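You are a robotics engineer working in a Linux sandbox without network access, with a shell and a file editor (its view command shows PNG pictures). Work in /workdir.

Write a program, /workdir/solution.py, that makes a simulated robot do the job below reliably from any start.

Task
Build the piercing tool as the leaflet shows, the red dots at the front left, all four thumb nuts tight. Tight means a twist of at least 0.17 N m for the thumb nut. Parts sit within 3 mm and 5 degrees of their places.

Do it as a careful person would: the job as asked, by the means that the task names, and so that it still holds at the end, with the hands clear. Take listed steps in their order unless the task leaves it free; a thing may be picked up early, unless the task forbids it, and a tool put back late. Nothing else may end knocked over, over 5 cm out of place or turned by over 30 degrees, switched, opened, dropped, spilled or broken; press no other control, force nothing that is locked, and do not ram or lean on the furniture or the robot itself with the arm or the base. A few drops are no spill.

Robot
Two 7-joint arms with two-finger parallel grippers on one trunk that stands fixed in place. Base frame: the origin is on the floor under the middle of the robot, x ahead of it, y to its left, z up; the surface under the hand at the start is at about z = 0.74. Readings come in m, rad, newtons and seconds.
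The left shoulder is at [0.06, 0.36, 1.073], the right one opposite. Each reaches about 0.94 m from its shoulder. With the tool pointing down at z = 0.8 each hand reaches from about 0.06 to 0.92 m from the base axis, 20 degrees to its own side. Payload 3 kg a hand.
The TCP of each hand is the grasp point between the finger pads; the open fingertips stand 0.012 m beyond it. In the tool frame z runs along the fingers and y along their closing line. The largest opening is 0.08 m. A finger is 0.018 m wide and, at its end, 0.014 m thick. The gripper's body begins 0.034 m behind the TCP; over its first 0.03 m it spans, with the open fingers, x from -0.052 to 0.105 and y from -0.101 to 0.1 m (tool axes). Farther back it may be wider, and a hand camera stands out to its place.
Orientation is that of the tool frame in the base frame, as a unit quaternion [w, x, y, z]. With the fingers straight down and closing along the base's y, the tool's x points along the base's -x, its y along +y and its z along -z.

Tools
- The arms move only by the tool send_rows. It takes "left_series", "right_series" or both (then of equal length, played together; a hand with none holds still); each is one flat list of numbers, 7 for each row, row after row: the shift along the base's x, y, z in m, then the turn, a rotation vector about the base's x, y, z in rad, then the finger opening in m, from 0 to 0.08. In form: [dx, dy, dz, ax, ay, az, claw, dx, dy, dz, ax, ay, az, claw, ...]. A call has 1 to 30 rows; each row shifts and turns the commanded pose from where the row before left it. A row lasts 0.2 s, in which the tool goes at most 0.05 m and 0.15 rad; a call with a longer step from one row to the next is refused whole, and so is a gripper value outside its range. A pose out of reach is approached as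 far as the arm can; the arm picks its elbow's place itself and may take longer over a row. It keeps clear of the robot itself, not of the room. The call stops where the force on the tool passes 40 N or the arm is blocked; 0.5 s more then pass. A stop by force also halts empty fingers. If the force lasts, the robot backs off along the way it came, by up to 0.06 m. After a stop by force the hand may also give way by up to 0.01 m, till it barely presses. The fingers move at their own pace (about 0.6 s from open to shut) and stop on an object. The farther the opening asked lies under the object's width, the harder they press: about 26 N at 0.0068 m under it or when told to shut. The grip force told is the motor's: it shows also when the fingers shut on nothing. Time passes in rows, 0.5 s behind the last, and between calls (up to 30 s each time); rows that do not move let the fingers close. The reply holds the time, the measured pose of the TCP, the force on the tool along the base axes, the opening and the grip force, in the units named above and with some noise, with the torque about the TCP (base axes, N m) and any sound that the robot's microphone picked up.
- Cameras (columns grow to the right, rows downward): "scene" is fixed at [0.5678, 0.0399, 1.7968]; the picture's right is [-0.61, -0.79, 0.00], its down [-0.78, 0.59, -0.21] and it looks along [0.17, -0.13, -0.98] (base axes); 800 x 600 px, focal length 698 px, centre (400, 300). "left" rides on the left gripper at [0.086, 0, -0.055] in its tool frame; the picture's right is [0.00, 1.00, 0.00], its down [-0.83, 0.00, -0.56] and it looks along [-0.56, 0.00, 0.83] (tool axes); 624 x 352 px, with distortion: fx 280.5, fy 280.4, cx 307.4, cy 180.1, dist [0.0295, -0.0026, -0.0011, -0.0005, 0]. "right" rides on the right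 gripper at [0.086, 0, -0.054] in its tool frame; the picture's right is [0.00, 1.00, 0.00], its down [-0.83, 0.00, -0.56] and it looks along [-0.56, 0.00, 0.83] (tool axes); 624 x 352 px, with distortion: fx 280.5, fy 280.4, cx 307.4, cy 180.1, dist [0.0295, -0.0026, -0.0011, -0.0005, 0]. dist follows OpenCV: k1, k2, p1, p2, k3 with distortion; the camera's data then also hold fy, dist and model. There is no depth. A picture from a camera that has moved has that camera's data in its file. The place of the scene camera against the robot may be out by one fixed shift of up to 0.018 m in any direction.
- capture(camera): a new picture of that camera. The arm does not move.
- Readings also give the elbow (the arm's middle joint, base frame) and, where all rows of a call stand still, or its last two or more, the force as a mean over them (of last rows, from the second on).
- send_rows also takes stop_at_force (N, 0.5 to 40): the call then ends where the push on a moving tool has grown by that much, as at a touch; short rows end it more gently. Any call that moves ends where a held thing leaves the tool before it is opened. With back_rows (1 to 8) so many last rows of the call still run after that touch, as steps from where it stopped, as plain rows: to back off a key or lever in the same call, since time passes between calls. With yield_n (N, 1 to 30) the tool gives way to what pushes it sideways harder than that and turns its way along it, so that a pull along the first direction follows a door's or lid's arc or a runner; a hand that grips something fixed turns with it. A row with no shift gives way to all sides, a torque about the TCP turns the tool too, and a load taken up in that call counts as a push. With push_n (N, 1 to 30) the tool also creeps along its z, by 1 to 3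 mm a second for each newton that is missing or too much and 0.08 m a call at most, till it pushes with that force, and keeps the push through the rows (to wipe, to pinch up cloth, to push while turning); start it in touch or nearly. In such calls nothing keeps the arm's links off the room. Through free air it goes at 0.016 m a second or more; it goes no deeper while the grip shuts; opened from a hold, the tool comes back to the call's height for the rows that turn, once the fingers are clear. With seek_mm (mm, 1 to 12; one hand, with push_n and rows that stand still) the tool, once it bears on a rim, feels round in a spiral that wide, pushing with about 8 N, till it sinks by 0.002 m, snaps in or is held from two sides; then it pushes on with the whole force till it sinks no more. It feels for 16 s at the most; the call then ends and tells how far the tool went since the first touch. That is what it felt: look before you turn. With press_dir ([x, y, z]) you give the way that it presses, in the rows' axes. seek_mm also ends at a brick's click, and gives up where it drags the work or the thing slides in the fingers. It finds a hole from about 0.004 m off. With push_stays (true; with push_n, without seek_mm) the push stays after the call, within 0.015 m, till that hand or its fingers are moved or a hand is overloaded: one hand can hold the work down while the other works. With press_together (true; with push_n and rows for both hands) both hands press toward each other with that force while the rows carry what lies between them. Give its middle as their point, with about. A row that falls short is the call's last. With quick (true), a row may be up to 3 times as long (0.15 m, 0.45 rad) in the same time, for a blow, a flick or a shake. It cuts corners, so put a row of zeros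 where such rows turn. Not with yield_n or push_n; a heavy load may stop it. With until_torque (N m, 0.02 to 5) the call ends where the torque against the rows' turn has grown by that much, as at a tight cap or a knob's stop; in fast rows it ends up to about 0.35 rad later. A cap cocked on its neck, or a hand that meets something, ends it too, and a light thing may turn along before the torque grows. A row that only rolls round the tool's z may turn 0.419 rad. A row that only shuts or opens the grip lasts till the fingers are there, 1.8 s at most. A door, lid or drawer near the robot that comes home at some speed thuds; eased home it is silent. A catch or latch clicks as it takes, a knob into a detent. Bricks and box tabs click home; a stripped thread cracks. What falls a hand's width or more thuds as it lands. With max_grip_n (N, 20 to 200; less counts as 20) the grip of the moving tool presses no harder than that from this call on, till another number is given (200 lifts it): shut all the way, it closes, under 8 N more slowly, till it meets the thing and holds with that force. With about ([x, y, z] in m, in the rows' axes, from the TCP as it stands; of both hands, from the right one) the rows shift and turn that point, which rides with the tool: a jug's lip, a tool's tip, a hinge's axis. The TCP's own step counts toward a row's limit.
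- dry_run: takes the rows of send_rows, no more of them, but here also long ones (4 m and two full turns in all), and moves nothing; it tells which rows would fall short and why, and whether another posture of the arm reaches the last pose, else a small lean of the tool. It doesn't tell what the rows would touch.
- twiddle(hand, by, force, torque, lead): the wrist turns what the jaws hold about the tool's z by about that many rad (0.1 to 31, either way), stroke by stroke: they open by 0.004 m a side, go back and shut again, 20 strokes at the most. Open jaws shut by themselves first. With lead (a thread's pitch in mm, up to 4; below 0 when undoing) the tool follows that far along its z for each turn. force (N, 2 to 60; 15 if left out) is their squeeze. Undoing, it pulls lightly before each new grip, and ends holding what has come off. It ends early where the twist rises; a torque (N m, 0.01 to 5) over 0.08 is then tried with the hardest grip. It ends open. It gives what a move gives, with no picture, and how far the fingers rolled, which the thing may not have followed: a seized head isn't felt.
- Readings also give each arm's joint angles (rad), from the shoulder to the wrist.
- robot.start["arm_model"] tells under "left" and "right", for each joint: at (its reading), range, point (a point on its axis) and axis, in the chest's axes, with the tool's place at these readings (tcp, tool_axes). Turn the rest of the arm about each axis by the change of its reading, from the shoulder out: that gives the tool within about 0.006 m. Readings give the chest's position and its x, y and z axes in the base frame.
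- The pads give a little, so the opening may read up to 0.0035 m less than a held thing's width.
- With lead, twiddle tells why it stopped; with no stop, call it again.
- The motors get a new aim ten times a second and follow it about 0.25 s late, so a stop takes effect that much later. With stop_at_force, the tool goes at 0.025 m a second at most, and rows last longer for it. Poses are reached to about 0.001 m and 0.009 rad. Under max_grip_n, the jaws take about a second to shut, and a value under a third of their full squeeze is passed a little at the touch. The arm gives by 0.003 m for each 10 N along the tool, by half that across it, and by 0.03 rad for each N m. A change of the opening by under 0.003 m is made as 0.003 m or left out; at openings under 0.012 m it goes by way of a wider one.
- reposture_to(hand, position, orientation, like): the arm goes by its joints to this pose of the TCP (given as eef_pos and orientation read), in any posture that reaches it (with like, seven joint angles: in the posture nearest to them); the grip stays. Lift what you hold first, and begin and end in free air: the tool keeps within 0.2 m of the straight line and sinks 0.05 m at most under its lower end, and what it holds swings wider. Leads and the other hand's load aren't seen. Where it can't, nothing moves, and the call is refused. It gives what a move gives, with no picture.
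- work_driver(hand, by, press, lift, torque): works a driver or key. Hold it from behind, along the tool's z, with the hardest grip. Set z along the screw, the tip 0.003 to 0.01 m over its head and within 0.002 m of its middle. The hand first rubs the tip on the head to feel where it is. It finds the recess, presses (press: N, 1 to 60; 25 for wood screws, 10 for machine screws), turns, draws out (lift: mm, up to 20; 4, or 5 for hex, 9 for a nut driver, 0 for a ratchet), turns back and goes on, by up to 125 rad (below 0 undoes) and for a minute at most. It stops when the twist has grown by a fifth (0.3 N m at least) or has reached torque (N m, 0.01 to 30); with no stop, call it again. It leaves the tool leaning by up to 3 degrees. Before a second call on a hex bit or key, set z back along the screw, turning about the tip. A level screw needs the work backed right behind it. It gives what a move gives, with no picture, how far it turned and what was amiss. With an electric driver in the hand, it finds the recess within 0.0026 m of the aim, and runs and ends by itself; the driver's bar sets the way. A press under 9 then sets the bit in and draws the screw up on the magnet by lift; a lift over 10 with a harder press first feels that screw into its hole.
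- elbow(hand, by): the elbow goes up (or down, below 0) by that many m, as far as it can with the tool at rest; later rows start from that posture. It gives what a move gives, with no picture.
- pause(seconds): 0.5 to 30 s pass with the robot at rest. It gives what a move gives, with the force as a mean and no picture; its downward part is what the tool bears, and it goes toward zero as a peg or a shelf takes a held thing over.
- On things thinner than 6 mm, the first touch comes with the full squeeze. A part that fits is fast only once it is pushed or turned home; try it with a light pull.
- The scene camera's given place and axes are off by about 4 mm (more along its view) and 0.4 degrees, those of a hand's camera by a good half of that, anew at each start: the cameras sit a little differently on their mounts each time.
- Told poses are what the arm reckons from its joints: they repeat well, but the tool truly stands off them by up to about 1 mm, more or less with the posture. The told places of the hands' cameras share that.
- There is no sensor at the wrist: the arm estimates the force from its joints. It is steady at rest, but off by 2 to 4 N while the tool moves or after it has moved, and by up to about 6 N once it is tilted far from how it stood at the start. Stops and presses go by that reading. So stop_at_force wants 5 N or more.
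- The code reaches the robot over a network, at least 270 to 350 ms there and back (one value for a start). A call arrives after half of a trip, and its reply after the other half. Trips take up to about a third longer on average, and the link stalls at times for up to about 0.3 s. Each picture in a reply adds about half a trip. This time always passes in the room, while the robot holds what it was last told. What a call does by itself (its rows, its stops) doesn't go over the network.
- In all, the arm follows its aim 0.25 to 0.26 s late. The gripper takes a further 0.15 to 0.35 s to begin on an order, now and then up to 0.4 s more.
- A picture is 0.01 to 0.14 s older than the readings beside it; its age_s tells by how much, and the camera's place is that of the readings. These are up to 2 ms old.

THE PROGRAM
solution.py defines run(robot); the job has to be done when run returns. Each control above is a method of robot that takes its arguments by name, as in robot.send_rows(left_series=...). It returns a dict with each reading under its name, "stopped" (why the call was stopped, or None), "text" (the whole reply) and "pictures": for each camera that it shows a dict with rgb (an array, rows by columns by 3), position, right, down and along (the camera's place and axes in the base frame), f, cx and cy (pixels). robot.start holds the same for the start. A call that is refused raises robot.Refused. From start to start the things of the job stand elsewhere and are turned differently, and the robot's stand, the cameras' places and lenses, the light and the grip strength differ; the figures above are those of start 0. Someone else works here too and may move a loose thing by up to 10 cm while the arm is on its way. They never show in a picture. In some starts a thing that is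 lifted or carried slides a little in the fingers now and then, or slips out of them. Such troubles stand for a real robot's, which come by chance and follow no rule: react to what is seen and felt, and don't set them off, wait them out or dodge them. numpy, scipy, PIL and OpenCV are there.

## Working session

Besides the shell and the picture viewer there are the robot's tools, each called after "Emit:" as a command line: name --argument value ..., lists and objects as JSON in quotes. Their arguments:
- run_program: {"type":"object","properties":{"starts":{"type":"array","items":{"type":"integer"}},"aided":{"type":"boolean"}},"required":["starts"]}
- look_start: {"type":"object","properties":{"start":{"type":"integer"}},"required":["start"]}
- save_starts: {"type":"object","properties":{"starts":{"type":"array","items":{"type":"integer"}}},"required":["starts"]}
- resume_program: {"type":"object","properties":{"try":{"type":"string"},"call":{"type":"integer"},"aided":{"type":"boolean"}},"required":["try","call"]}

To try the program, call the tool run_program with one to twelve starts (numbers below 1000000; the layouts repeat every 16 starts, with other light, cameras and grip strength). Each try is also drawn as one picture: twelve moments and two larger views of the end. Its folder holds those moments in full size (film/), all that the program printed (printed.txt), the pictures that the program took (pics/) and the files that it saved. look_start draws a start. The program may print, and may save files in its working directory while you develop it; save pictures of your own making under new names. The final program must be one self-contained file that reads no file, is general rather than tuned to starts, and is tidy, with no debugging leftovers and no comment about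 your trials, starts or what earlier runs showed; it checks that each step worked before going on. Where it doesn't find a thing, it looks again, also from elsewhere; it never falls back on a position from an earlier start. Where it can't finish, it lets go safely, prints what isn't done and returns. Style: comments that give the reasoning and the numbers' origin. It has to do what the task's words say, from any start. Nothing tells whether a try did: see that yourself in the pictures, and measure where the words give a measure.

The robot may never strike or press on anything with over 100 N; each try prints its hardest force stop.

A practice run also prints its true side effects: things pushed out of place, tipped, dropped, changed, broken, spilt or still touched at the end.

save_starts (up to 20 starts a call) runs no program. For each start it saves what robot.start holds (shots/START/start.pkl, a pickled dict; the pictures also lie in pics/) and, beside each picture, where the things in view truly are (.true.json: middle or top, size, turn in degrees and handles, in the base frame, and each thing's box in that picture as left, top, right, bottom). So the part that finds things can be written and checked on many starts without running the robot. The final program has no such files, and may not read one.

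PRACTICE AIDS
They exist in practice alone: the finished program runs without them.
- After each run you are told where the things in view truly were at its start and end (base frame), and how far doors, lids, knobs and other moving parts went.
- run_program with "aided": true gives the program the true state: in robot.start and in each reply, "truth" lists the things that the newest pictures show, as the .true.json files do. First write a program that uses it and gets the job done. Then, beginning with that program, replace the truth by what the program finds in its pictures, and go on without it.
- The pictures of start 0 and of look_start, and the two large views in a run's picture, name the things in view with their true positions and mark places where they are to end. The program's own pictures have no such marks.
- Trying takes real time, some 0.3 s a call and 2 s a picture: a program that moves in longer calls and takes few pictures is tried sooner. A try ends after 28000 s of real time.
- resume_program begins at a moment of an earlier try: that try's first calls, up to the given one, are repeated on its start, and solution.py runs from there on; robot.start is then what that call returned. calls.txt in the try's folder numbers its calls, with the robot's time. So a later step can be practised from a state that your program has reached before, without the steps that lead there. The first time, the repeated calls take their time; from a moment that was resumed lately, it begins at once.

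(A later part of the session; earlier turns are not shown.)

```bash
cd /workdir && cat src/60_handling.py src/65_righting.py
```

```text
# ---------------------------------------------------------------- handling

def grip_axes_over(point, yaw, tilt):
    """The tool pose whose lowest fingertip corner is level with a point, the TCP above it."""
    drop = 12 * np.cos(tilt) + 9 * abs(np.sin(tilt))
    return frame(point + UP * drop, tool_axes(yaw, tilt))


# How far above a part's underside the fingertips end. What lies lower has to stay free to go
# into its hole; on a nut and a spring, the palm has to stay above the pillars (112 mm).
TIP_HEIGHT = {DIE_PLATE: 2.5, STRIPPER: 2, HOLDER: 2.5, BACKING: 6, SPACER: 2.5, NUT: 8.3,
              SPRING: 49, **dict.fromkeys(BUTTONS, 12), **dict.fromkeys(PUNCHES, 45.5)}
SLACK = 10.0  # how much wider than a part the fingers open beside it
ALL_ROUND = np.arange(0, 360, 10) * DEG
# Spreads for a fit along the level, closing and upright axes of a grip. The pads centre and square
# a part, and the table set its height. It can slide down, and a plate can also swivel.
IN_HAND = np.array([1, 0.15, 0.3, 0.005, 0.02, 0.005])
SUNK = np.array([1e-3, 1e-3, 5, 1e-5, 1e-5, 1e-5])
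SWIVELLED = np.array([4, 0.15, 4, 0.005, 0.15, 0.005])


class Handler(Bench):
    """Taking parts up and putting them down."""

    ROOM = 22.0  # kept free round a part for a finger, with a margin

    def __init__(self, robot):
        super().__init__(robot)
        self.reserved = []  # where things are to go, so that nothing is put down there

    def arms_for(self, part):
        """The arms, first the one on the side where the part's kind is laid out."""
        on_left = part.shape.round and part.shape is not NUT
        return [self.left, self.right] if on_left else [self.right, self.left]

    def free_spots(self, part, arm, keep_off=()):
        """Places within easy reach and with room for the fingers all round, nearest first."""
        to_parts = floor_plan([other for other in self.parts if other is not part])
        to_area = floor_plan([*self.reserved, *keep_off])
        spots = area_grid(10, TABLE).reshape(-1, 3)
        # An upright hand reaches 800 mm from its shoulder; the table begins at x = 540.
        spots = spots[(norm((spots - arm.shoulder)[:, :2]) < 765)
                      & (spots[:, 1] > AREA_LOW[1] + 90) & (spots[:, 1] < AREA_HIGH[1] - 90)]
        body = rod(part.shape.height + 10, 0, 0) if part.tumbled else part.shape.solids[0]
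        rim, options = outline(body, 0, 8)[0], []
        for spin in [0] if part.shape.round else np.arange(-90, 91, 30) * DEG:
            yaw = heading(part.pose[:3, 0]) + spin
            points = spots[:, None] + carry(flat(0, 0, 0, yaw), rim)
            room = np.minimum(to_parts(points), to_area(points) - 4).min(1)
            cost = norm(spots - part.middle) + 60 * abs(spin) + 8 * (36 - room).clip(0)
            good = (room > self.ROOM + 2) & (points[..., 0].min(1) > 575)
            options += [(c, spot, yaw) for c, spot in zip(cost[good], spots[good])]
        chosen = []
        for _, spot, yaw in sorted(options, key=lambda option: option[0]):
            if all(norm(spot - other) > 25 for other, other_yaw in chosen if other_yaw == yaw):
                chosen.append((spot, yaw))
                yield flat(*spot, yaw)

    def best_hold(self, arm, part, pose, tilt, offset, yaws):
        """The best of the yaws for holding a part that is at a pose, as (merit, tool pose)."""
        shape = part.shape
        point = carry(pose, (offset, 0, TIP_HEIGHT[shape]))
        best = -np.inf, None
        for yaw in yaws:
            tool = grip_axes_over(point, yaw, tilt)
            spare = min(arm.spare_reach(tool), arm.spare_reach(shifted(tool, 60 * UP)))
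            ease = min(spare, 30) / 15 - arm.posture(tool)[2] / 3
            if spare > 7 and ease + 8 > best[0]:
                gap = self.clearance(arm, tool, shape.width + SLACK, ignore=[part])
                if gap > 0.7 and ease + min(gap, 8) > best[0]:
                    best = ease + min(gap, 8), tool
        return best

    def plan(self, arm, part, start, goal, upright_yaw=None):
        """(merit, tool pose for taking, tool pose for placing) for moving a part, or None.

        Tilting the hand, or gripping a plate off its middle, adds reach. With upright_yaw the
        hand has to end upright and at that yaw.
        """
        shape, plans = part.shape, []
        tilts = [0, 12, 20, 28, 35] if shape.round else [0, 8, 14, 20]
        holds = [(0, 0)] if shape.round else list(itertools.product((0, 6, 12), (0, np.pi)))
        for tilt in np.array(tilts if upright_yaw is None else [0]) * DEG:
            for offset, end in holds:
                cost = 8 * tilt + 0.15 * offset
                if plans and max(plan[0] for plan in plans) > 20 - cost:
                    continue
                ends = []
                for pose in (start, goal):
                    yaws = ALL_ROUND if shape.round else [heading(pose[:3, 0]) + end]
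                    if pose is goal and upright_yaw is not None:
                        yaws = [upright_yaw]
                    ends.append(self.best_hold(arm, part, pose, tilt, offset * np.cos(end), yaws))
                    if ends[-1][1] is None:
                        break
                else:
                    plans.append((ends[0][0] + ends[1][0] - cost, ends[0][1], ends[1][1]))
        return max(plans, key=lambda plan: plan[0], default=None)

    def over(self, arm, tool, least):
        """The lowest pose over another at which the fingers are free to open and shut."""
        for height in range(least, 130, 5):
            pose = shifted(tool, UP * height)
            if all(self.clearance(arm, pose, opening) > 5 for opening in (80, 55, 30)):
                break
        return pose

    def inspect(self, arm, part, tool, height, roughly):
        """Correct a part's place from over a pose, or from other sides if it is hidden there."""
        views, yaw = [], arm.posture(tool)[1]
        sides = [grip_axes_over(part.middle, yaw + spin * DEG, 0) for spin in (90, -90, 180)]
        for pose in (self.over(arm, pose, height) for pose in [tool, *sides]):
            if arm.spare_reach(pose) > 3:
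                self.travel(arm, pose, opening=80)
                views.append(arm.look())
                if self.relocate(part, views, roughly):
                    return
        raise Setback(f"the {part.name} does not show where it should be")

    def grasp(self, arm, part, tool):
        """Look at a part from close by, and shut the fingers on it."""
        before, span = part.pose, part.span(tool)
        self.inspect(arm, part, tool, 50 if part.tumbled else 30, roughly=part.tumbled)
        if part.shape.round and np.sin(part.tilt) < 0.1:
            tool = shifted(tool, part.pose[:3, 3] - before[:3, 3])
        else:
            tool = part.pose @ inverse(before) @ tool
        if norm(turn_vector(arm.aim[:3, :3].T @ tool[:3, :3])) > 0.3:
            self.travel(arm, self.over(arm, tool, 30))
        arm.set_fingers(span + SLACK)
        if arm.move(shifted(tool, UP * 25), tool, step=4, stop_at_force=10):
            raise Setback(f"the fingers met something on the way to the {part.name}")
        arm.settle(tool, within=0.7)
        arm.set_fingers(0)
        if not arm.holds(span):
            raise Setback(f"the fingers shut to {arm.width:.0f} mm on the {part.name}")

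    def take(self, arm, part, tool):
        self.grasp(arm, part, tool)
        grip = inverse(arm.pose) @ part.pose
        held = carry(grip, UP * (part.shape.height / 2 if part.tumbled else TIP_HEIGHT[part.shape]))
        arm.load, arm.origin = part, part.pose
        arm.grip = shifted(grip, (0, -held[1], 0))  # the pads have centred it
        if arm.rise(15, step=5) or not arm.loaded:
            raise Setback(f"the {part.name} did not come up")

    def measure_grip(self, arm, view):
        """See how the load sits in the fingers."""
        part, far = arm.load, (12, 8, 5, 3, 2, 1.5)
        part.pose, closing = arm.pose @ arm.grip, arm.pose[:3, 1]
        was_up = part.pose[:3, :3] @ arm.origin[2, :3]
        axes = np.column_stack([np.cross(closing, was_up), closing, was_up])
        if part.shape.round:
            # One view cannot tell a small part's sinking from a shift, so it takes a clear case.
            sunk = Part(part.shape, part.pose)
            fit([sunk], [view], [p for p in self.parts if p is not part], SUNK, reaches=far)
            if sunk.middle[2] < part.middle[2] - 1.5:
                part.pose = sunk.pose
            fit([part], [view], self.parts, IN_HAND, axes, reaches=(4, 3, 2, 1.5))
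        else:
            fit([part], [view], self.parts, SWIVELLED, axes, reaches=far)
        if support(part, [view], self.parts)[0] > 0.15:
            arm.grip = inverse(arm.pose) @ part.pose
        if not arm.loaded:
            raise Setback(f"the {part.name} has slipped out")

    @staticmethod
    def tool_for(arm, place, tool):
        """The tool pose, near the given one, that brings the load onto a place."""
        spin = heading((inverse(place) @ tool @ arm.grip)[:3, 0]) if arm.load.shape.round else 0
        return place @ flat(0, 0, 0, spin) @ inverse(arm.grip)

    def put_down(self, arm, place, tool):
        part = arm.load
        self.travel(arm, shifted(self.tool_for(arm, place, tool), UP * 12))
        self.measure_grip(arm, arm.look())
        tool = self.tool_for(arm, place, tool)
        arm.move(shifted(tool, UP * 5), shifted(tool, UP * -1.5), step=2, stop_at_force=6)
        part.pose = arm.pose @ arm.grip
        part.settle()
        self.release(arm)
        above = grip_axes_over(part.middle, arm.posture(arm.aim)[1], 0)
        self.inspect(arm, part, above, 40, roughly=True)

    @staticmethod
    def release(arm):
        arm.set_fingers(arm.width + SLACK)
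        arm.load = None
        arm.rise(25)

    def fits(self, arm, part, tool, span):
        """Whether an arm gets to a pose, with room to open the fingers that hold a part."""
        return (min(arm.spare_reach(tool), arm.spare_reach(shifted(tool, 60 * UP))) > 7
                and self.clearance(arm, tool, span + SLACK, [part]) > 1.5)

    def let_go(self, arm):
        """Empty a hand without dropping anything, and lift it clear."""
        arm.aim, part = arm.pose, arm.load
        if part:
            part.pose = arm.pose @ arm.grip
        if part and arm.loaded:
            arm.rise(max(15, 900 - arm.aim[2, 3]), step=4, stop_at_force=20)
            # It goes down the same way up as it was taken, which is known to clear the table.
            rest = inverse(Part(part.shape, arm.origin).bed) @ arm.origin
            for spot in self.free_spots(part, arm):
                for spin in ALL_ROUND[::3] if part.shape.round else [0]:
                    place = spot @ flat(0, 0, 0, spin) @ rest
                    if self.fits(arm, part, tool := place @ inverse(arm.grip), arm.width):
                        return self.put_down(arm, place, tool)
            raise Setback(f"there is no room to put the {part.name} down")
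        if part:
            arm.load = None
            self.note_lost(part)
        arm.set_fingers(arm.width + SLACK)
        arm.rise(max(0, 900 - arm.aim[2, 3]))


# ---------------------------------------------------------------- setting fallen parts up

class Way(NamedTuple):
    """A way to take a fallen part and put it down. The poses refer to the part's bed."""
    taking: np.ndarray  # of the tool
    placing: np.ndarray  # of the tool
    place: np.ndarray  # of the part
    span: float  # between the pads


def headroom(tool):
    """How far the hand is above z = 0, where its roughly known body counts 2 mm less."""
    fingertips = carry(tool, [(-9, 0, 12), (9, 0, 12)])
    return min(fingertips[:, 2].min(), carry(tool, HAND_CORNERS)[:, 2].min() - 2)


def ways_up(shape, tilt):
    """Ways, best first, to turn a lying part up by swinging the hand about its closing line.

    Close to the table the hand has only some 80 degrees of swing. So a squat part may be let go
    askew, by up to 0.4 of the angle at which it would tip over. An upturned nut takes two swings.
    """
    lying, goal = shape.resting(tilt, 0), 0
    tipping = np.arctan2(2 * shape.solids[-1, 3], shape.height)
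    if tilt > 135 * DEG:
        goal, tipping = 90 * DEG, 25 * DEG  # onto the nut's rim, which is 10 mm wide
    places = [(share, shape.resting(goal + share * tipping, 0))
              for share in ([0] if shape in PUNCHES else [0, 0.2, 0.4])]
    axis = carry(lying, np.outer(np.arange(2 * shape.solids[0, 2] - shape.top, shape.top), UP))
    ways = []
    for yaw, lean in itertools.product((0, np.pi), np.arange(12, 55, 4) * DEG):
        options = []
        for x, z in itertools.product(range(-8, 34, 2), (1.5, 3, 6, 10)):
            taking = grip_axes_over(np.array([x, 0, z]), yaw, lean * np.cos(yaw))
            # So many mm of the body's axis lie between the pads.
            pinched = (abs(carry(inverse(taking), axis) - 3 * UP) < 9).all(1).sum()
            for share, place in places if pinched > 4 else ():
                placing = place @ inverse(lying) @ taking
                if (room := min(headroom(taking), headroom(placing))) > 1.2:
                    steepest = max(lean, np.arccos(-placing[2, 2]))
                    merit = min(pinched, 10) / 2 + min(room, 4) - 4 * share - 6 * steepest
                    options.append((merit, Way(taking, placing, place, shape.width)))
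        ways += sorted(options, key=lambda option: -option[0])[:1]
    return [way for _, way in sorted(ways, key=lambda option: -option[0])]


def ways_aside(shape, tilt):
    """Ways to move a lying part as it lies: gripped across, or by its ends beside an obstacle."""
    lying, ways = shape.resting(tilt, 0), []
    body = carry(lying, shape.solids[0, :3])
    holds = [(yaw, (body[0], 0)) for yaw in (0, 180)]
    if abs(np.cos(tilt)) < 0.2:
        holds += [(yaw, (0, y)) for y in (0, -5, 5) for yaw in (90, -90)]
    for lean, (yaw, point) in itertools.product((0, 15, 28, -15), holds):
        tool = grip_axes_over(np.append(point, max(2, body[2] - 7)), yaw * DEG, lean * DEG)
        ways.append(Way(tool, tool, lying, Part(shape, lying).span(tool)))
    return ways


class Righter(Handler):
    """A round part that slips out of the fingers mostly falls over."""

    def takings(self, part, bed, ways):
        """(arm, way, bed) for each of the ways that is open while a part lies on a bed.

        The bed may be turned round, since either end of a plain sleeve will do for its top.
        """
        upturned, two_ended = part.tilt > 135 * DEG, len(part.shape.solids) == 1
        spins = ALL_ROUND[::3] if upturned else (0, np.pi) if two_ended else (0,)
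        for arm, way, spin in itertools.product(self.arms_for(part), ways, spins):
            if self.fits(arm, part, bed @ flat(0, 0, 0, spin) @ way.taking, way.span):
                yield arm, way, bed @ flat(0, 0, 0, spin)

    def new_beds(self, part, arm, keep_off):
        """Free beds, first those across the arm: the wrist bends most freely to the side."""
        for spot in itertools.islice(self.free_spots(part, arm, keep_off), 40):
            bearing = heading(spot[:3, 3] - arm.shoulder)
            for angle in (105, -105, 80, -80, 130, -130, 55, -55, 155, -155):
                yield flat(*spot[:3, 3], bearing + angle * DEG)

    def move_fallen(self, part, ways, keep_off, suits=lambda bed: True):
        """Take a fallen part in one of the ways to a bed that suits; False if that cannot be."""
        for arm, way, old in self.takings(part, part.bed, ways):
            if not arm.can_work_at(old @ way.taking):
                continue
            beds = (bed for bed in self.new_beds(part, arm, keep_off)
                    if self.fits(arm, part, bed @ way.placing, way.span) and suits(bed))
            for new in itertools.islice(beds, 6):
                if arm.can_work_at(old @ way.taking, new @ way.placing):
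                    part.pose = old @ part.shape.resting(part.tilt, 0)
                    self.take(arm, part, old @ way.taking)
                    self.put_down(arm, new @ way.place, new @ way.placing)
                    self.park(arm)
                    arm.relax()
                    return True
        return False

    def set_up(self, part, keep_off):
        """Turn a fallen part up, or else lay it where there is room for that."""
        up = ways_up(part.shape, part.tilt)
        return self.move_fallen(part, up, keep_off) or self.move_fallen(
            part, ways_aside(part.shape, part.tilt), keep_off,
            suits=lambda bed: any(self.takings(part, bed, up[:3])))
```

```bash
cd /workdir && cat src/70_arranging.py src/80_assembling.py
```

```text
# ---------------------------------------------------------------- bringing things within reach

def pillar_feet(pose):
    return carry(pose, [(x, 0, 0) for x in PILLARS])


def ghosts(shape, poses):
    return [Part(shape, pose) for pose in poses]


def slide(pose, by):
    """The poses that a thing passes when it is pulled straight along the table."""
    return [shifted(pose, by * share) for share in np.linspace(0, 1, int(norm(by) / 10) + 2)]


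def trail(pose, pillar, by):
    """The poses that the bolster passes when one pillar is pulled. Friction makes it swing
    about a point 165 mm from that pillar (as measured), and that point trails behind."""
    x = PILLARS[pillar]
    foot, pivot = carry(pose, [(x, 0, 0), (x - 165 * np.sign(x), 0, 0)])
    poses = []
    for at in np.linspace(foot, foot + by, 10):
        outward = unit(at - pivot)
        pivot = at - 165 * outward
        poses.append(flat(*at - abs(x) * outward, heading(x * outward)))
    return poses


def walk(pose, site):
    """The poses that the bolster passes when its pillars are pulled to a site by turns."""
    poses = [pose]
    for pillar in (0, 1, 0):
        poses += trail(poses[-1], pillar, (pillar_feet(site) - pillar_feet(poses[-1]))[pillar])
    return poses


class Arranger(Righter):
    """The bolster starts beyond the left hand's reach, and the die plate and the punches beyond
    the reach of an upright hand. They are drawn nearer, after their way has been cleared."""

    def __init__(self, robot):
        super().__init__(robot)
        self.site = None
        self.stand_drawn = False

    def movable(self):
        return [part for part in self.parts
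                if part is not self.bolster and part.shape not in (STAND, *PUNCHES)]

    def in_the_way(self, area, parts):
        distance = floor_plan(area)
        return [part for part in parts if distance(part.skin[::3]).min() < self.ROOM]

    def set_aside(self, part, keep_off, suits=None):
        """Move a part to a free spot that suits; False if no hand can."""
        if part.tumbled:
            return self.set_up(part, keep_off)
        spots = itertools.islice(self.free_spots(part, self.arms_for(part)[0], keep_off), 100)
        for spot in itertools.islice(filter(suits, spots) if suits else spots, 12):
            for arm in self.arms_for(part):
                if plan := self.plan(arm, part, part.pose, spot):
                    self.take(arm, part, plan[1])
                    self.put_down(arm, spot, plan[2])
                    return True
        return False

    def free(self, part, keep_off=(), suits=None):
        """Get a part to a free spot, if need be after drawing it nearer or moving a neighbour."""
        neighbours = [other for other in self.movable() if other is not part]
        neighbours.sort(key=lambda other: floor_plan([part])(other.skin).min())
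        if not part.shape.round and norm((part.middle - self.right.shoulder)[:2]) > 785:
            self.bring_plate(part)
        elif not (self.set_aside(part, keep_off, suits) or any(
                self.set_aside(other, [*keep_off, Part(other.shape, other.pose)])
                for other in neighbours[:3])):
            raise Setback(f"no hand can get at the {part.name}")

    def clear(self, area, but=None):
        for _ in self.parts:
            blocking = self.in_the_way(area, [part for part in self.movable() if part is not but])
            if not blocking:
                return
            self.free(max(blocking, key=lambda part: part.shape.height), area)
        raise Setback("the way cannot be cleared")

    def stand_pull(self):
        """How far to draw the stand: till its punches are 850 mm from the shoulder, which takes
        a tilt of 20 degrees, but well short of the 5 cm that it may end out of place."""
        farthest = max((norm((punch.middle - self.left.shoulder)[:2])
                        for punch in self.loose(*PUNCHES)), default=0)
        if self.stand_drawn or farthest < 864:
            return np.zeros(3)
        way = (self.left.shoulder - self.needed(STAND)[0].middle) * (1, 1, 0)
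        return unit(way) * min(farthest - 850, 38)

    def stand_way(self):
        return ghosts(STAND, slide(self.needed(STAND)[0].pose, self.stand_pull()))

    def handy(self, site, spare):
        """Whether both hands, held upright, get over both studs with so many mm to spare."""
        return all(arm.spare_reach(frame(stud, tool_axes(0))) > spare
                   for stud in carry(site, [(x, 0, 50) for x in STUDS])
                   for arm in (self.left, self.right))

    def choose_site(self):
        """A place for the bolster where both hands get over both studs, with little in the way."""
        pose, to_stand, options = self.bolster.pose, floor_plan(self.stand_way()), []
        for x, y in itertools.product(range(660, 741, 10), range(-40, 41, 10)):
            site = flat(x, y, TABLE, -np.pi / 2)
            if self.handy(site, 18):
                blocking = self.in_the_way(ghosts(BOLSTER, walk(pose, site)), self.movable())
                crowding = max(0, 45 - to_stand(Part(BOLSTER, site).skin).min())
                cost = sum(1 if part.shape.round else 3 for part in blocking) + crowding / 10
                options.append((cost + norm(site[:3, 3] - pose[:3, 3]) / 200, site))
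        return min(options, key=lambda option: option[0])[1]

    def pillar_hold(self, point, by):
        """An arm and a pose for gripping a pillar so that a pad, not friction, pushes it."""
        options = []
        for arm, tilt, side, askew in itertools.product(
                (self.right, self.left), (0, 10, 20, 28, 35), (-90, 90), range(-45, 46, 15)):
            tool = grip_axes_over(point, heading(by) + (side + askew) * DEG, tilt * DEG)
            spare = min(arm.spare_reach(shifted(tool, step)) for step in (0, by, 50 * UP))
            if spare > 7:
                # A nearly stretched arm is stiff, so its force comes with a jolt.
                cost = tilt / 20 + (askew / 20) ** 2 + max(0, 50 - spare) / 20
                options.append((cost + (norm(arm.aim[:3, 3] - point) > 300) / 2, arm, tool))
        for _, arm, tool in sorted(options, key=lambda option: option[0]):
            if all(self.clearance(arm, shifted(tool, share * by), 36, ignore) > 3
                   for share, ignore in [(0, []), (0.5, [self.bolster]), (1, [self.bolster])]):
                return arm, tool
        raise Setback("no hand can grip the bolster's pillar")

    def pull_pillar(self, pillar, by):
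        bolster = self.bolster
        foot = pillar_feet(bolster.pose)[pillar]
        # With the fingertips 72 mm up the palm clears the pillar, and the bolster does not tip.
        arm, tool = self.pillar_hold(foot + 72 * UP, by)
        self.travel(arm, shifted(tool, 45 * UP), opening=80)
        self.check(arm, bolster)
        tool = shifted(tool, pillar_feet(bolster.pose)[pillar] - foot)
        if arm.move(tool, step=5, opening=36, stop_at_force=10):
            raise Setback("the fingers met something on the way to the pillar")
        arm.set_fingers(0)
        # The arm gives 0.55 mm for each newton; it takes 20 N to draw the bolster lengthwise
        # and 13 N to swing one end round.
        lengthwise = abs(unit(by) @ bolster.pose[:3, 0])
        arm.move(shifted(tool, by + unit(by) * 0.55 * (13 + 7 * lengthwise)), step=3)
        moved = (arm.pose[:3, 3] - tool[:3, 3]) * (1, 1, 0)
        arm.move(shifted(tool, moved), step=5)  # slacken, so that the hand does not spring on
        arm.set_fingers(36)
        arm.rise(45, step=10)
        arm.set_fingers(80)
        bolster.pose = trail(bolster.pose, pillar, moved)[-1]
        self.check(arm, bolster, roughly=True)

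    def bring_bolster(self):
        if self.site is None:
            self.site = self.choose_site()
            self.reserved = [Part(BOLSTER, self.site), *self.stand_way()]
        self.clear(ghosts(BOLSTER, walk(self.bolster.pose, self.site)))
        for _ in range(10):
            misses = pillar_feet(self.site) - pillar_feet(self.bolster.pose)
            if norm(misses).max() < (16 if self.handy(self.bolster.pose, 14) else 8):
                return
            pillar = 0 if norm(misses[0]) > min(12, norm(misses[1])) else 1
            self.pull_pillar(pillar, misses[pillar] / np.ceil(norm(misses[pillar]) / 70))
        raise Setback("the bolster does not get to its site")

    def bring_stand(self):
        """Draw the stand by its middle punch, which does not turn it."""
        arm, stand, by = self.left, self.needed(STAND)[0], self.stand_pull()
        if not by.any():
            return
        self.clear(self.stand_way())
        punch = min(self.loose(*PUNCHES), key=lambda part: norm(part.middle - stand.middle))
        holds = (self.best_hold(arm, punch, punch.pose, tilt * DEG, 0, ALL_ROUND)[1]
                 for tilt in (20, 28, 35, 42))
        tool = next((tool for tool in holds if tool is not None), None)
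        if tool is None:
            raise Setback("the punch stand is out of reach")
        self.grasp(arm, punch, tool)
        self.stand_drawn = True
        arm.move(shifted(arm.aim, by), step=3)
        arm.set_fingers(punch.shape.width + SLACK)
        arm.rise(30)
        arm.set_fingers(80)
        before, stand.pose = stand.pose, shifted(stand.pose, by)
        self.check(arm, stand, roughly=True)
        for punch in self.loose(*PUNCHES):
            punch.pose = stand.pose @ inverse(before) @ punch.pose

    def bring_plate(self, plate):
        """Draw a plate that is too far off to be gripped, by pressing the fingertips on it."""
        arm, options = self.right, []
        out = (plate.middle - arm.shoulder) * (1, 1, 0)
        others = [part for part in self.parts if part is not plate]
        for bearing in np.arange(-6, 7) * DEG:
            by = 772 * along(heading(out) + bearing) - out
            blocking = self.in_the_way(ghosts(plate.shape, slide(plate.pose, by)), others)
            fixed = sum(part not in self.movable() for part in blocking)
            options.append((100 * fixed + len(blocking) + norm(by) / 60, by))
        by = min(options, key=lambda option: option[0])[1]
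        self.clear(ghosts(plate.shape, slide(plate.pose, by)), plate)
        point = carry(plate.pose, UP * plate.shape.top)
        for tilt in (10, 20, 28, 35, 40):
            tool = frame(point, tool_axes(heading(out) + np.pi, tilt * DEG)) @ frame((9, 0, -12))
            if arm.spare_reach(shifted(tool, -3 * UP)) > 5:
                break
        self.travel(arm, shifted(tool, 30 * UP), opening=80)
        self.check(arm, plate)
        arm.move(shifted(tool, 6 * UP), step=6, opening=0)
        arm.move(shifted(tool, -5 * UP), step=1, stop_at_force=6)
        # 2 mm beyond the touch make some 4 N, and rubber grips the plate better than the table.
        start = shifted(tool, UP * (arm.pose[2, 3] - tool[2, 3] - 2))
        arm.move(start)
        arm.move(shifted(start, by), step=3)
        arm.rise(35, opening=80)
        plate.pose = shifted(plate.pose, by)
        self.check(arm, plate, roughly=True)


# ---------------------------------------------------------------- assembling

class Seat(NamedTuple):
    """Where a part belongs, in the bolster's frame."""
    shape: Shape
    x: float
    z: float
    entry: float  # the height of its underside when it first meets its stud, pillar or hole
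    rest: float = 0  # how far above its seat it stays until it is pressed or screwed home

    @property
    def name(self):
        side = "" if abs(self.x) < STUDS[1] else "left " if self.x < 0 else "right "
        level = "" if self.shape is not NUT else "lower " if self.z < 100 else "upper "
        return level + side + self.shape.name


# The leaflet's order. Each height is the sum of the parts below; the studs end at 70 and 128 and
# the pillars at 112. A button's fit is tight for the last 7 mm; a thread is 7.5 mm long.
SEATS = [
    Seat(DIE_PLATE, 0, 25, entry=70),
    *[Seat(button, x, 25, entry=39, rest=7) for button, x in zip(BUTTONS, STATIONS)],
    *[Seat(SPACER, x, 39, entry=70) for x in STUDS],
    Seat(STRIPPER, 0, 51, entry=70),
    *[Seat(NUT, x, 61, entry=70, rest=7.5) for x in STUDS],
    *[Seat(SPRING, x, 25, entry=112) for x in PILLARS],
    Seat(HOLDER, 0, 86, entry=112),
    *[Seat(punch, x, 56, entry=100) for punch, x in zip(PUNCHES, STATIONS)],
    Seat(BACKING, 0, 100, entry=128),
    *[Seat(NUT, x, 119, entry=128, rest=7.5) for x in STUDS],
]
# The hand's told place is up to 1 mm off, so the tool may seem that far off the table.
NEARBY = np.array([5, 5, 0.7, 0.004, 0.004, 0.05])
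SEATED = np.array([0.7, 0.7, 3, 0.02, 0.02, 0.01])
# Fingers on a lower nut clear the pillar while they close 33 degrees or more off the tool's axis.
STROKE = 110 * DEG
PITCH = 1.25  # M8
TIGHT = 0.18  # N m; the task asks for 0.17


class Assembler(Arranger):
    """Building the tool up, part by part."""

    def place_of(self, seat):
        return self.bolster.pose @ flat(seat.x, 0, seat.z)

    def stroke_start(self, arm):
        """The yaw at which the hand begins a stroke on a nut."""
        return heading(self.bolster.pose[:3, 0]) + (arm is self.right) * np.pi + STROKE / 2

    def seating_plan(self, arm, part, start, seat):
        yaw = self.stroke_start(arm) if seat.shape is NUT else None
        return self.plan(arm, part, start, shifted(self.place_of(seat), UP * seat.rest), yaw)

    def choose(self, seat):
        """An arm, a part for a seat, and the tool poses for taking it and for seating it."""
        for _ in range(7):
            parts = sorted(self.needed(seat.shape), key=lambda part: part.tilt)
            arms = self.arms_for(parts[0])
            for arm in arms:
                options = [(plan, part) for part in parts if not part.tumbled
                           and (plan := self.seating_plan(arm, part, part.pose, seat))]
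                if options:
                    # What stands nearest to the tool goes first, before that grows taller.
                    (_, taking, seating), part = max(options, key=lambda option: (
                        option[0][0] - norm(option[1].middle - self.place_of(seat)[:3, 3]) / 20))
                    return arm, part, taking, seating
            # No one grip serves at both ends, so the part is put down on the way.
            self.free(parts[0], suits=lambda spot: any(
                self.seating_plan(arm, parts[0], spot, seat) for arm in arms))
        raise Setback(f"no hand can bring the {seat.name} to its seat")

    def sight_tool(self, view):
        """The tool's pose as one view has it, or None if too little of it shows there."""
        seen = Part(self.bolster.shape, self.bolster.pose)
        others = [part for part in self.parts if part is not self.bolster]
        fit([seen], [view], others, NEARBY, reaches=(5, 3, 2, 1.5))
        if support(seen, [view], others)[0] < 0.45:
            return None
        self.bolster.pose = flat(*seen.pose[:2, 3], TABLE, heading(seen.pose[:3, 0]))
        return seen.pose

    def aim_load(self, arm, seat, tool):
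        """Hold the load over its seat and look at both; returns the tool pose that seats it."""
        for aside in (0, 55):  # a long plate hides what is right under it
            hover = self.bolster.pose @ flat(seat.x, -aside, seat.entry + 7)
            self.travel(arm, self.tool_for(arm, hover, tool))
            view = arm.look()
            self.measure_grip(arm, view)
            if (pose := self.sight_tool(view)) is not None:
                return self.tool_for(arm, pose @ flat(seat.x, 0, seat.z), tool)
        raise Setback("the tool is not where it was")

    @staticmethod
    def lower(arm, seat, tool):
        """Lower the load until it rests; True if that is as deep as it should be."""
        def height():
            return arm.pose[2, 3] - tool[2, 3] - seat.rest

        arm.move(shifted(tool, UP * (seat.entry - seat.z + 5)), step=12)
        arm.settle(shifted(tool, UP * (seat.entry - seat.z + 3)), within=0.6)
        for _ in range(2):
            arm.move(shifted(tool, UP * (seat.rest - 3)), step=2, stop_at_force=6)
            if height() < 1.2:
                break
            arm.seek()
            tool = shifted(tool, (arm.pose[:3, 3] - tool[:3, 3]) * (1, 1, 0))
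            if height() < 2:
                break
        return height() < 2 and arm.loaded

    def shows_on(self, seat, height, views, others=()):
        """Whether a part shows so high above its seat, to the 3 mm that the task allows."""
        place = shifted(self.place_of(seat), UP * height)
        trial = Part(seat.shape, place)
        fit([trial], views, others, SEATED)
        edges, paint = support(trial, views, others)
        # An empty seat bears out up to 0.4 of the part's edges, but not its colour as well.
        return edges > 0.3 and edges + paint / 2 > 0.6 and abs(trial.pose - place)[:3, 3].max() < 3

    def deliver(self, seat):
        """Bring a part onto its seat and let go; returns a view of it from above."""
        arm, part, taking, tool = self.choose(seat)
        self.take(arm, part, taking)
        for _ in range(3):
            tool = self.aim_load(arm, seat, tool)
            if self.lower(arm, seat, tool):
                break
            arm.move(shifted(tool, UP * (seat.entry - seat.z + 7)), step=3, stop_at_force=15)
        else:
            raise Setback(f"the {seat.name} does not go onto its seat")
        if seat.shape is NUT:
            arm.rise(-1)  # a push of 2 N starts the thread
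            arm.ratchet(STROKE, NUT.width + 7)
        part.pose = self.place_of(seat)
        self.release(arm)
        self.note_lost(part)
        return arm.look()

    def build_in(self, seat, views):
        """Count a part that has left the table as built in, if the views show it on its seat."""
        gone = [part for part in self.missing if part.shape is seat.shape]
        if gone and self.shows_on(seat, seat.rest, views, self.parts):
            self.missing.remove(gone[-1])
            self.bolster.shape = self.bolster.shape.joined(seat.shape, seat.x, seat.z)
            return True
        return False

    def install(self, seat):
        """After a setback the part may be on its seat already."""
        if not (self.build_in(seat, self.overview) or self.build_in(seat, [self.deliver(seat)])):
            raise Setback(f"the {seat.name} does not show on its seat")

    def nearest_arm(self, point):
        return min((self.left, self.right), key=lambda arm: norm(arm.aim[:3, 3] - point))

    def press_home(self, seat):
        """Press a button in with the shut fingertips; the grip alone slides at under 20 N."""
        top = carry(self.place_of(seat), UP * seat.shape.height)
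        arm = self.nearest_arm(top)
        # Palm and camera come below the pillars' tops; at 30 degrees both pass beside them.
        tool = grip_axes_over(top, self.stroke_start(arm) - STROKE / 2 + 30 * DEG, 0)
        for _ in range(2):
            self.travel(arm, shifted(tool, UP * 15), opening=0)
            arm.settle(shifted(tool, UP * 9), within=0.6)
            # The arm bends outward as it presses, which would jam the button: it gives way by
            # 0.4 mm for each newton that pushes it aside.
            for _ in range(22):
                stopped = arm.move(shifted(arm.aim, 0.4 * arm.force * (1, 1, 0) - 2 * UP))
                height = arm.pose[2, 3] - tool[2, 3]
                if stopped or arm.force[2] > 30 or (height < 0.8 and arm.force[2] > 22):
                    break
            pressed = stopped or arm.force[2] > 15
            arm.move(frame(arm.pose[:3, 3], tool[:3, :3]), shifted(tool, UP * 20), step=5)
            if pressed and abs(height) < 1.3:
                return
        if not pressed or abs(height) > 2.3:
            raise Setback(f"the {seat.name} stands {height:.1f} mm off its seat")

    def tighten(self, seat):
        """Run a nut down in strokes. Its last ones slip, which gives all the twist that the
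        fingers have (some 0.2 N m), and the wrist then has to feel the twist asked for."""
        point = carry(self.place_of(seat), UP * TIP_HEIGHT[NUT])
        arm = self.nearest_arm(point)
        tool = grip_axes_over(point, self.stroke_start(arm), 0)
        self.travel(arm, shifted(tool, UP * 25), opening=NUT.width + SLACK)
        if arm.move(shifted(tool, UP * 6), step=4, stop_at_force=10):
            raise Setback(f"the fingers met something on the way to the {seat.name}")
        sink = 2 * PITCH * STROKE / (2 * np.pi)  # in a pair of strokes
        for height in np.arange(seat.rest - 2 * sink, -8 * sink, -sink):
            arm.move(shifted(tool, UP * max(height, 0.5)))
            if arm.ratchet(STROKE, NUT.width + 7):
                raise Setback(f"the hand was stopped at the {seat.name}")
            if height < -sink and arm.feels_twist(TIGHT):
                arm.move(shifted(tool, UP * 0.5))
                arm.ratchet(STROKE, NUT.width + 7)
                arm.rise(25)
                if not self.shows_on(seat, 0, [arm.look()]):
                    raise Setback(f"the {seat.name} has stuck above its seat")
                return
        raise Setback(f"the {seat.name} does not get tight")

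    def recover(self):
        for arm in (self.left, self.right):
            self.let_go(arm)
        for arm in (self.left, self.right):
            self.park(arm)
            arm.relax()

    def attempt(self, step, *arguments):
        """Do a step; after a setback, let go, look the table over anew and try again."""
        for again in range(8):
            try:
                if again:
                    self.recover()
                if again or not self.parts:
                    self.survey()
                return step(*arguments)
            except Setback as setback:
                print(f"setback: {setback}")
        raise Setback("eight attempts have failed")


def run(robot):
    job, to_do = Assembler(robot), list(SEATS)
    try:
        job.attempt(job.bring_bolster)
        job.attempt(job.bring_stand)
        for seat in SEATS:
            job.attempt(job.install, seat)
            if seat.shape in BUTTONS:
                job.attempt(job.press_home, seat)
            if seat.shape is NUT:
                job.attempt(job.tighten, seat)
            to_do.remove(seat)
            print(f"in place: {seat.name}")
    except Setback as setback:
        print(f"{setback}; not done: " + ", ".join(seat.name for seat in to_do))
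    try:
        job.recover()
    except Setback as setback:
        print(f"while drawing back: {setback}")
```

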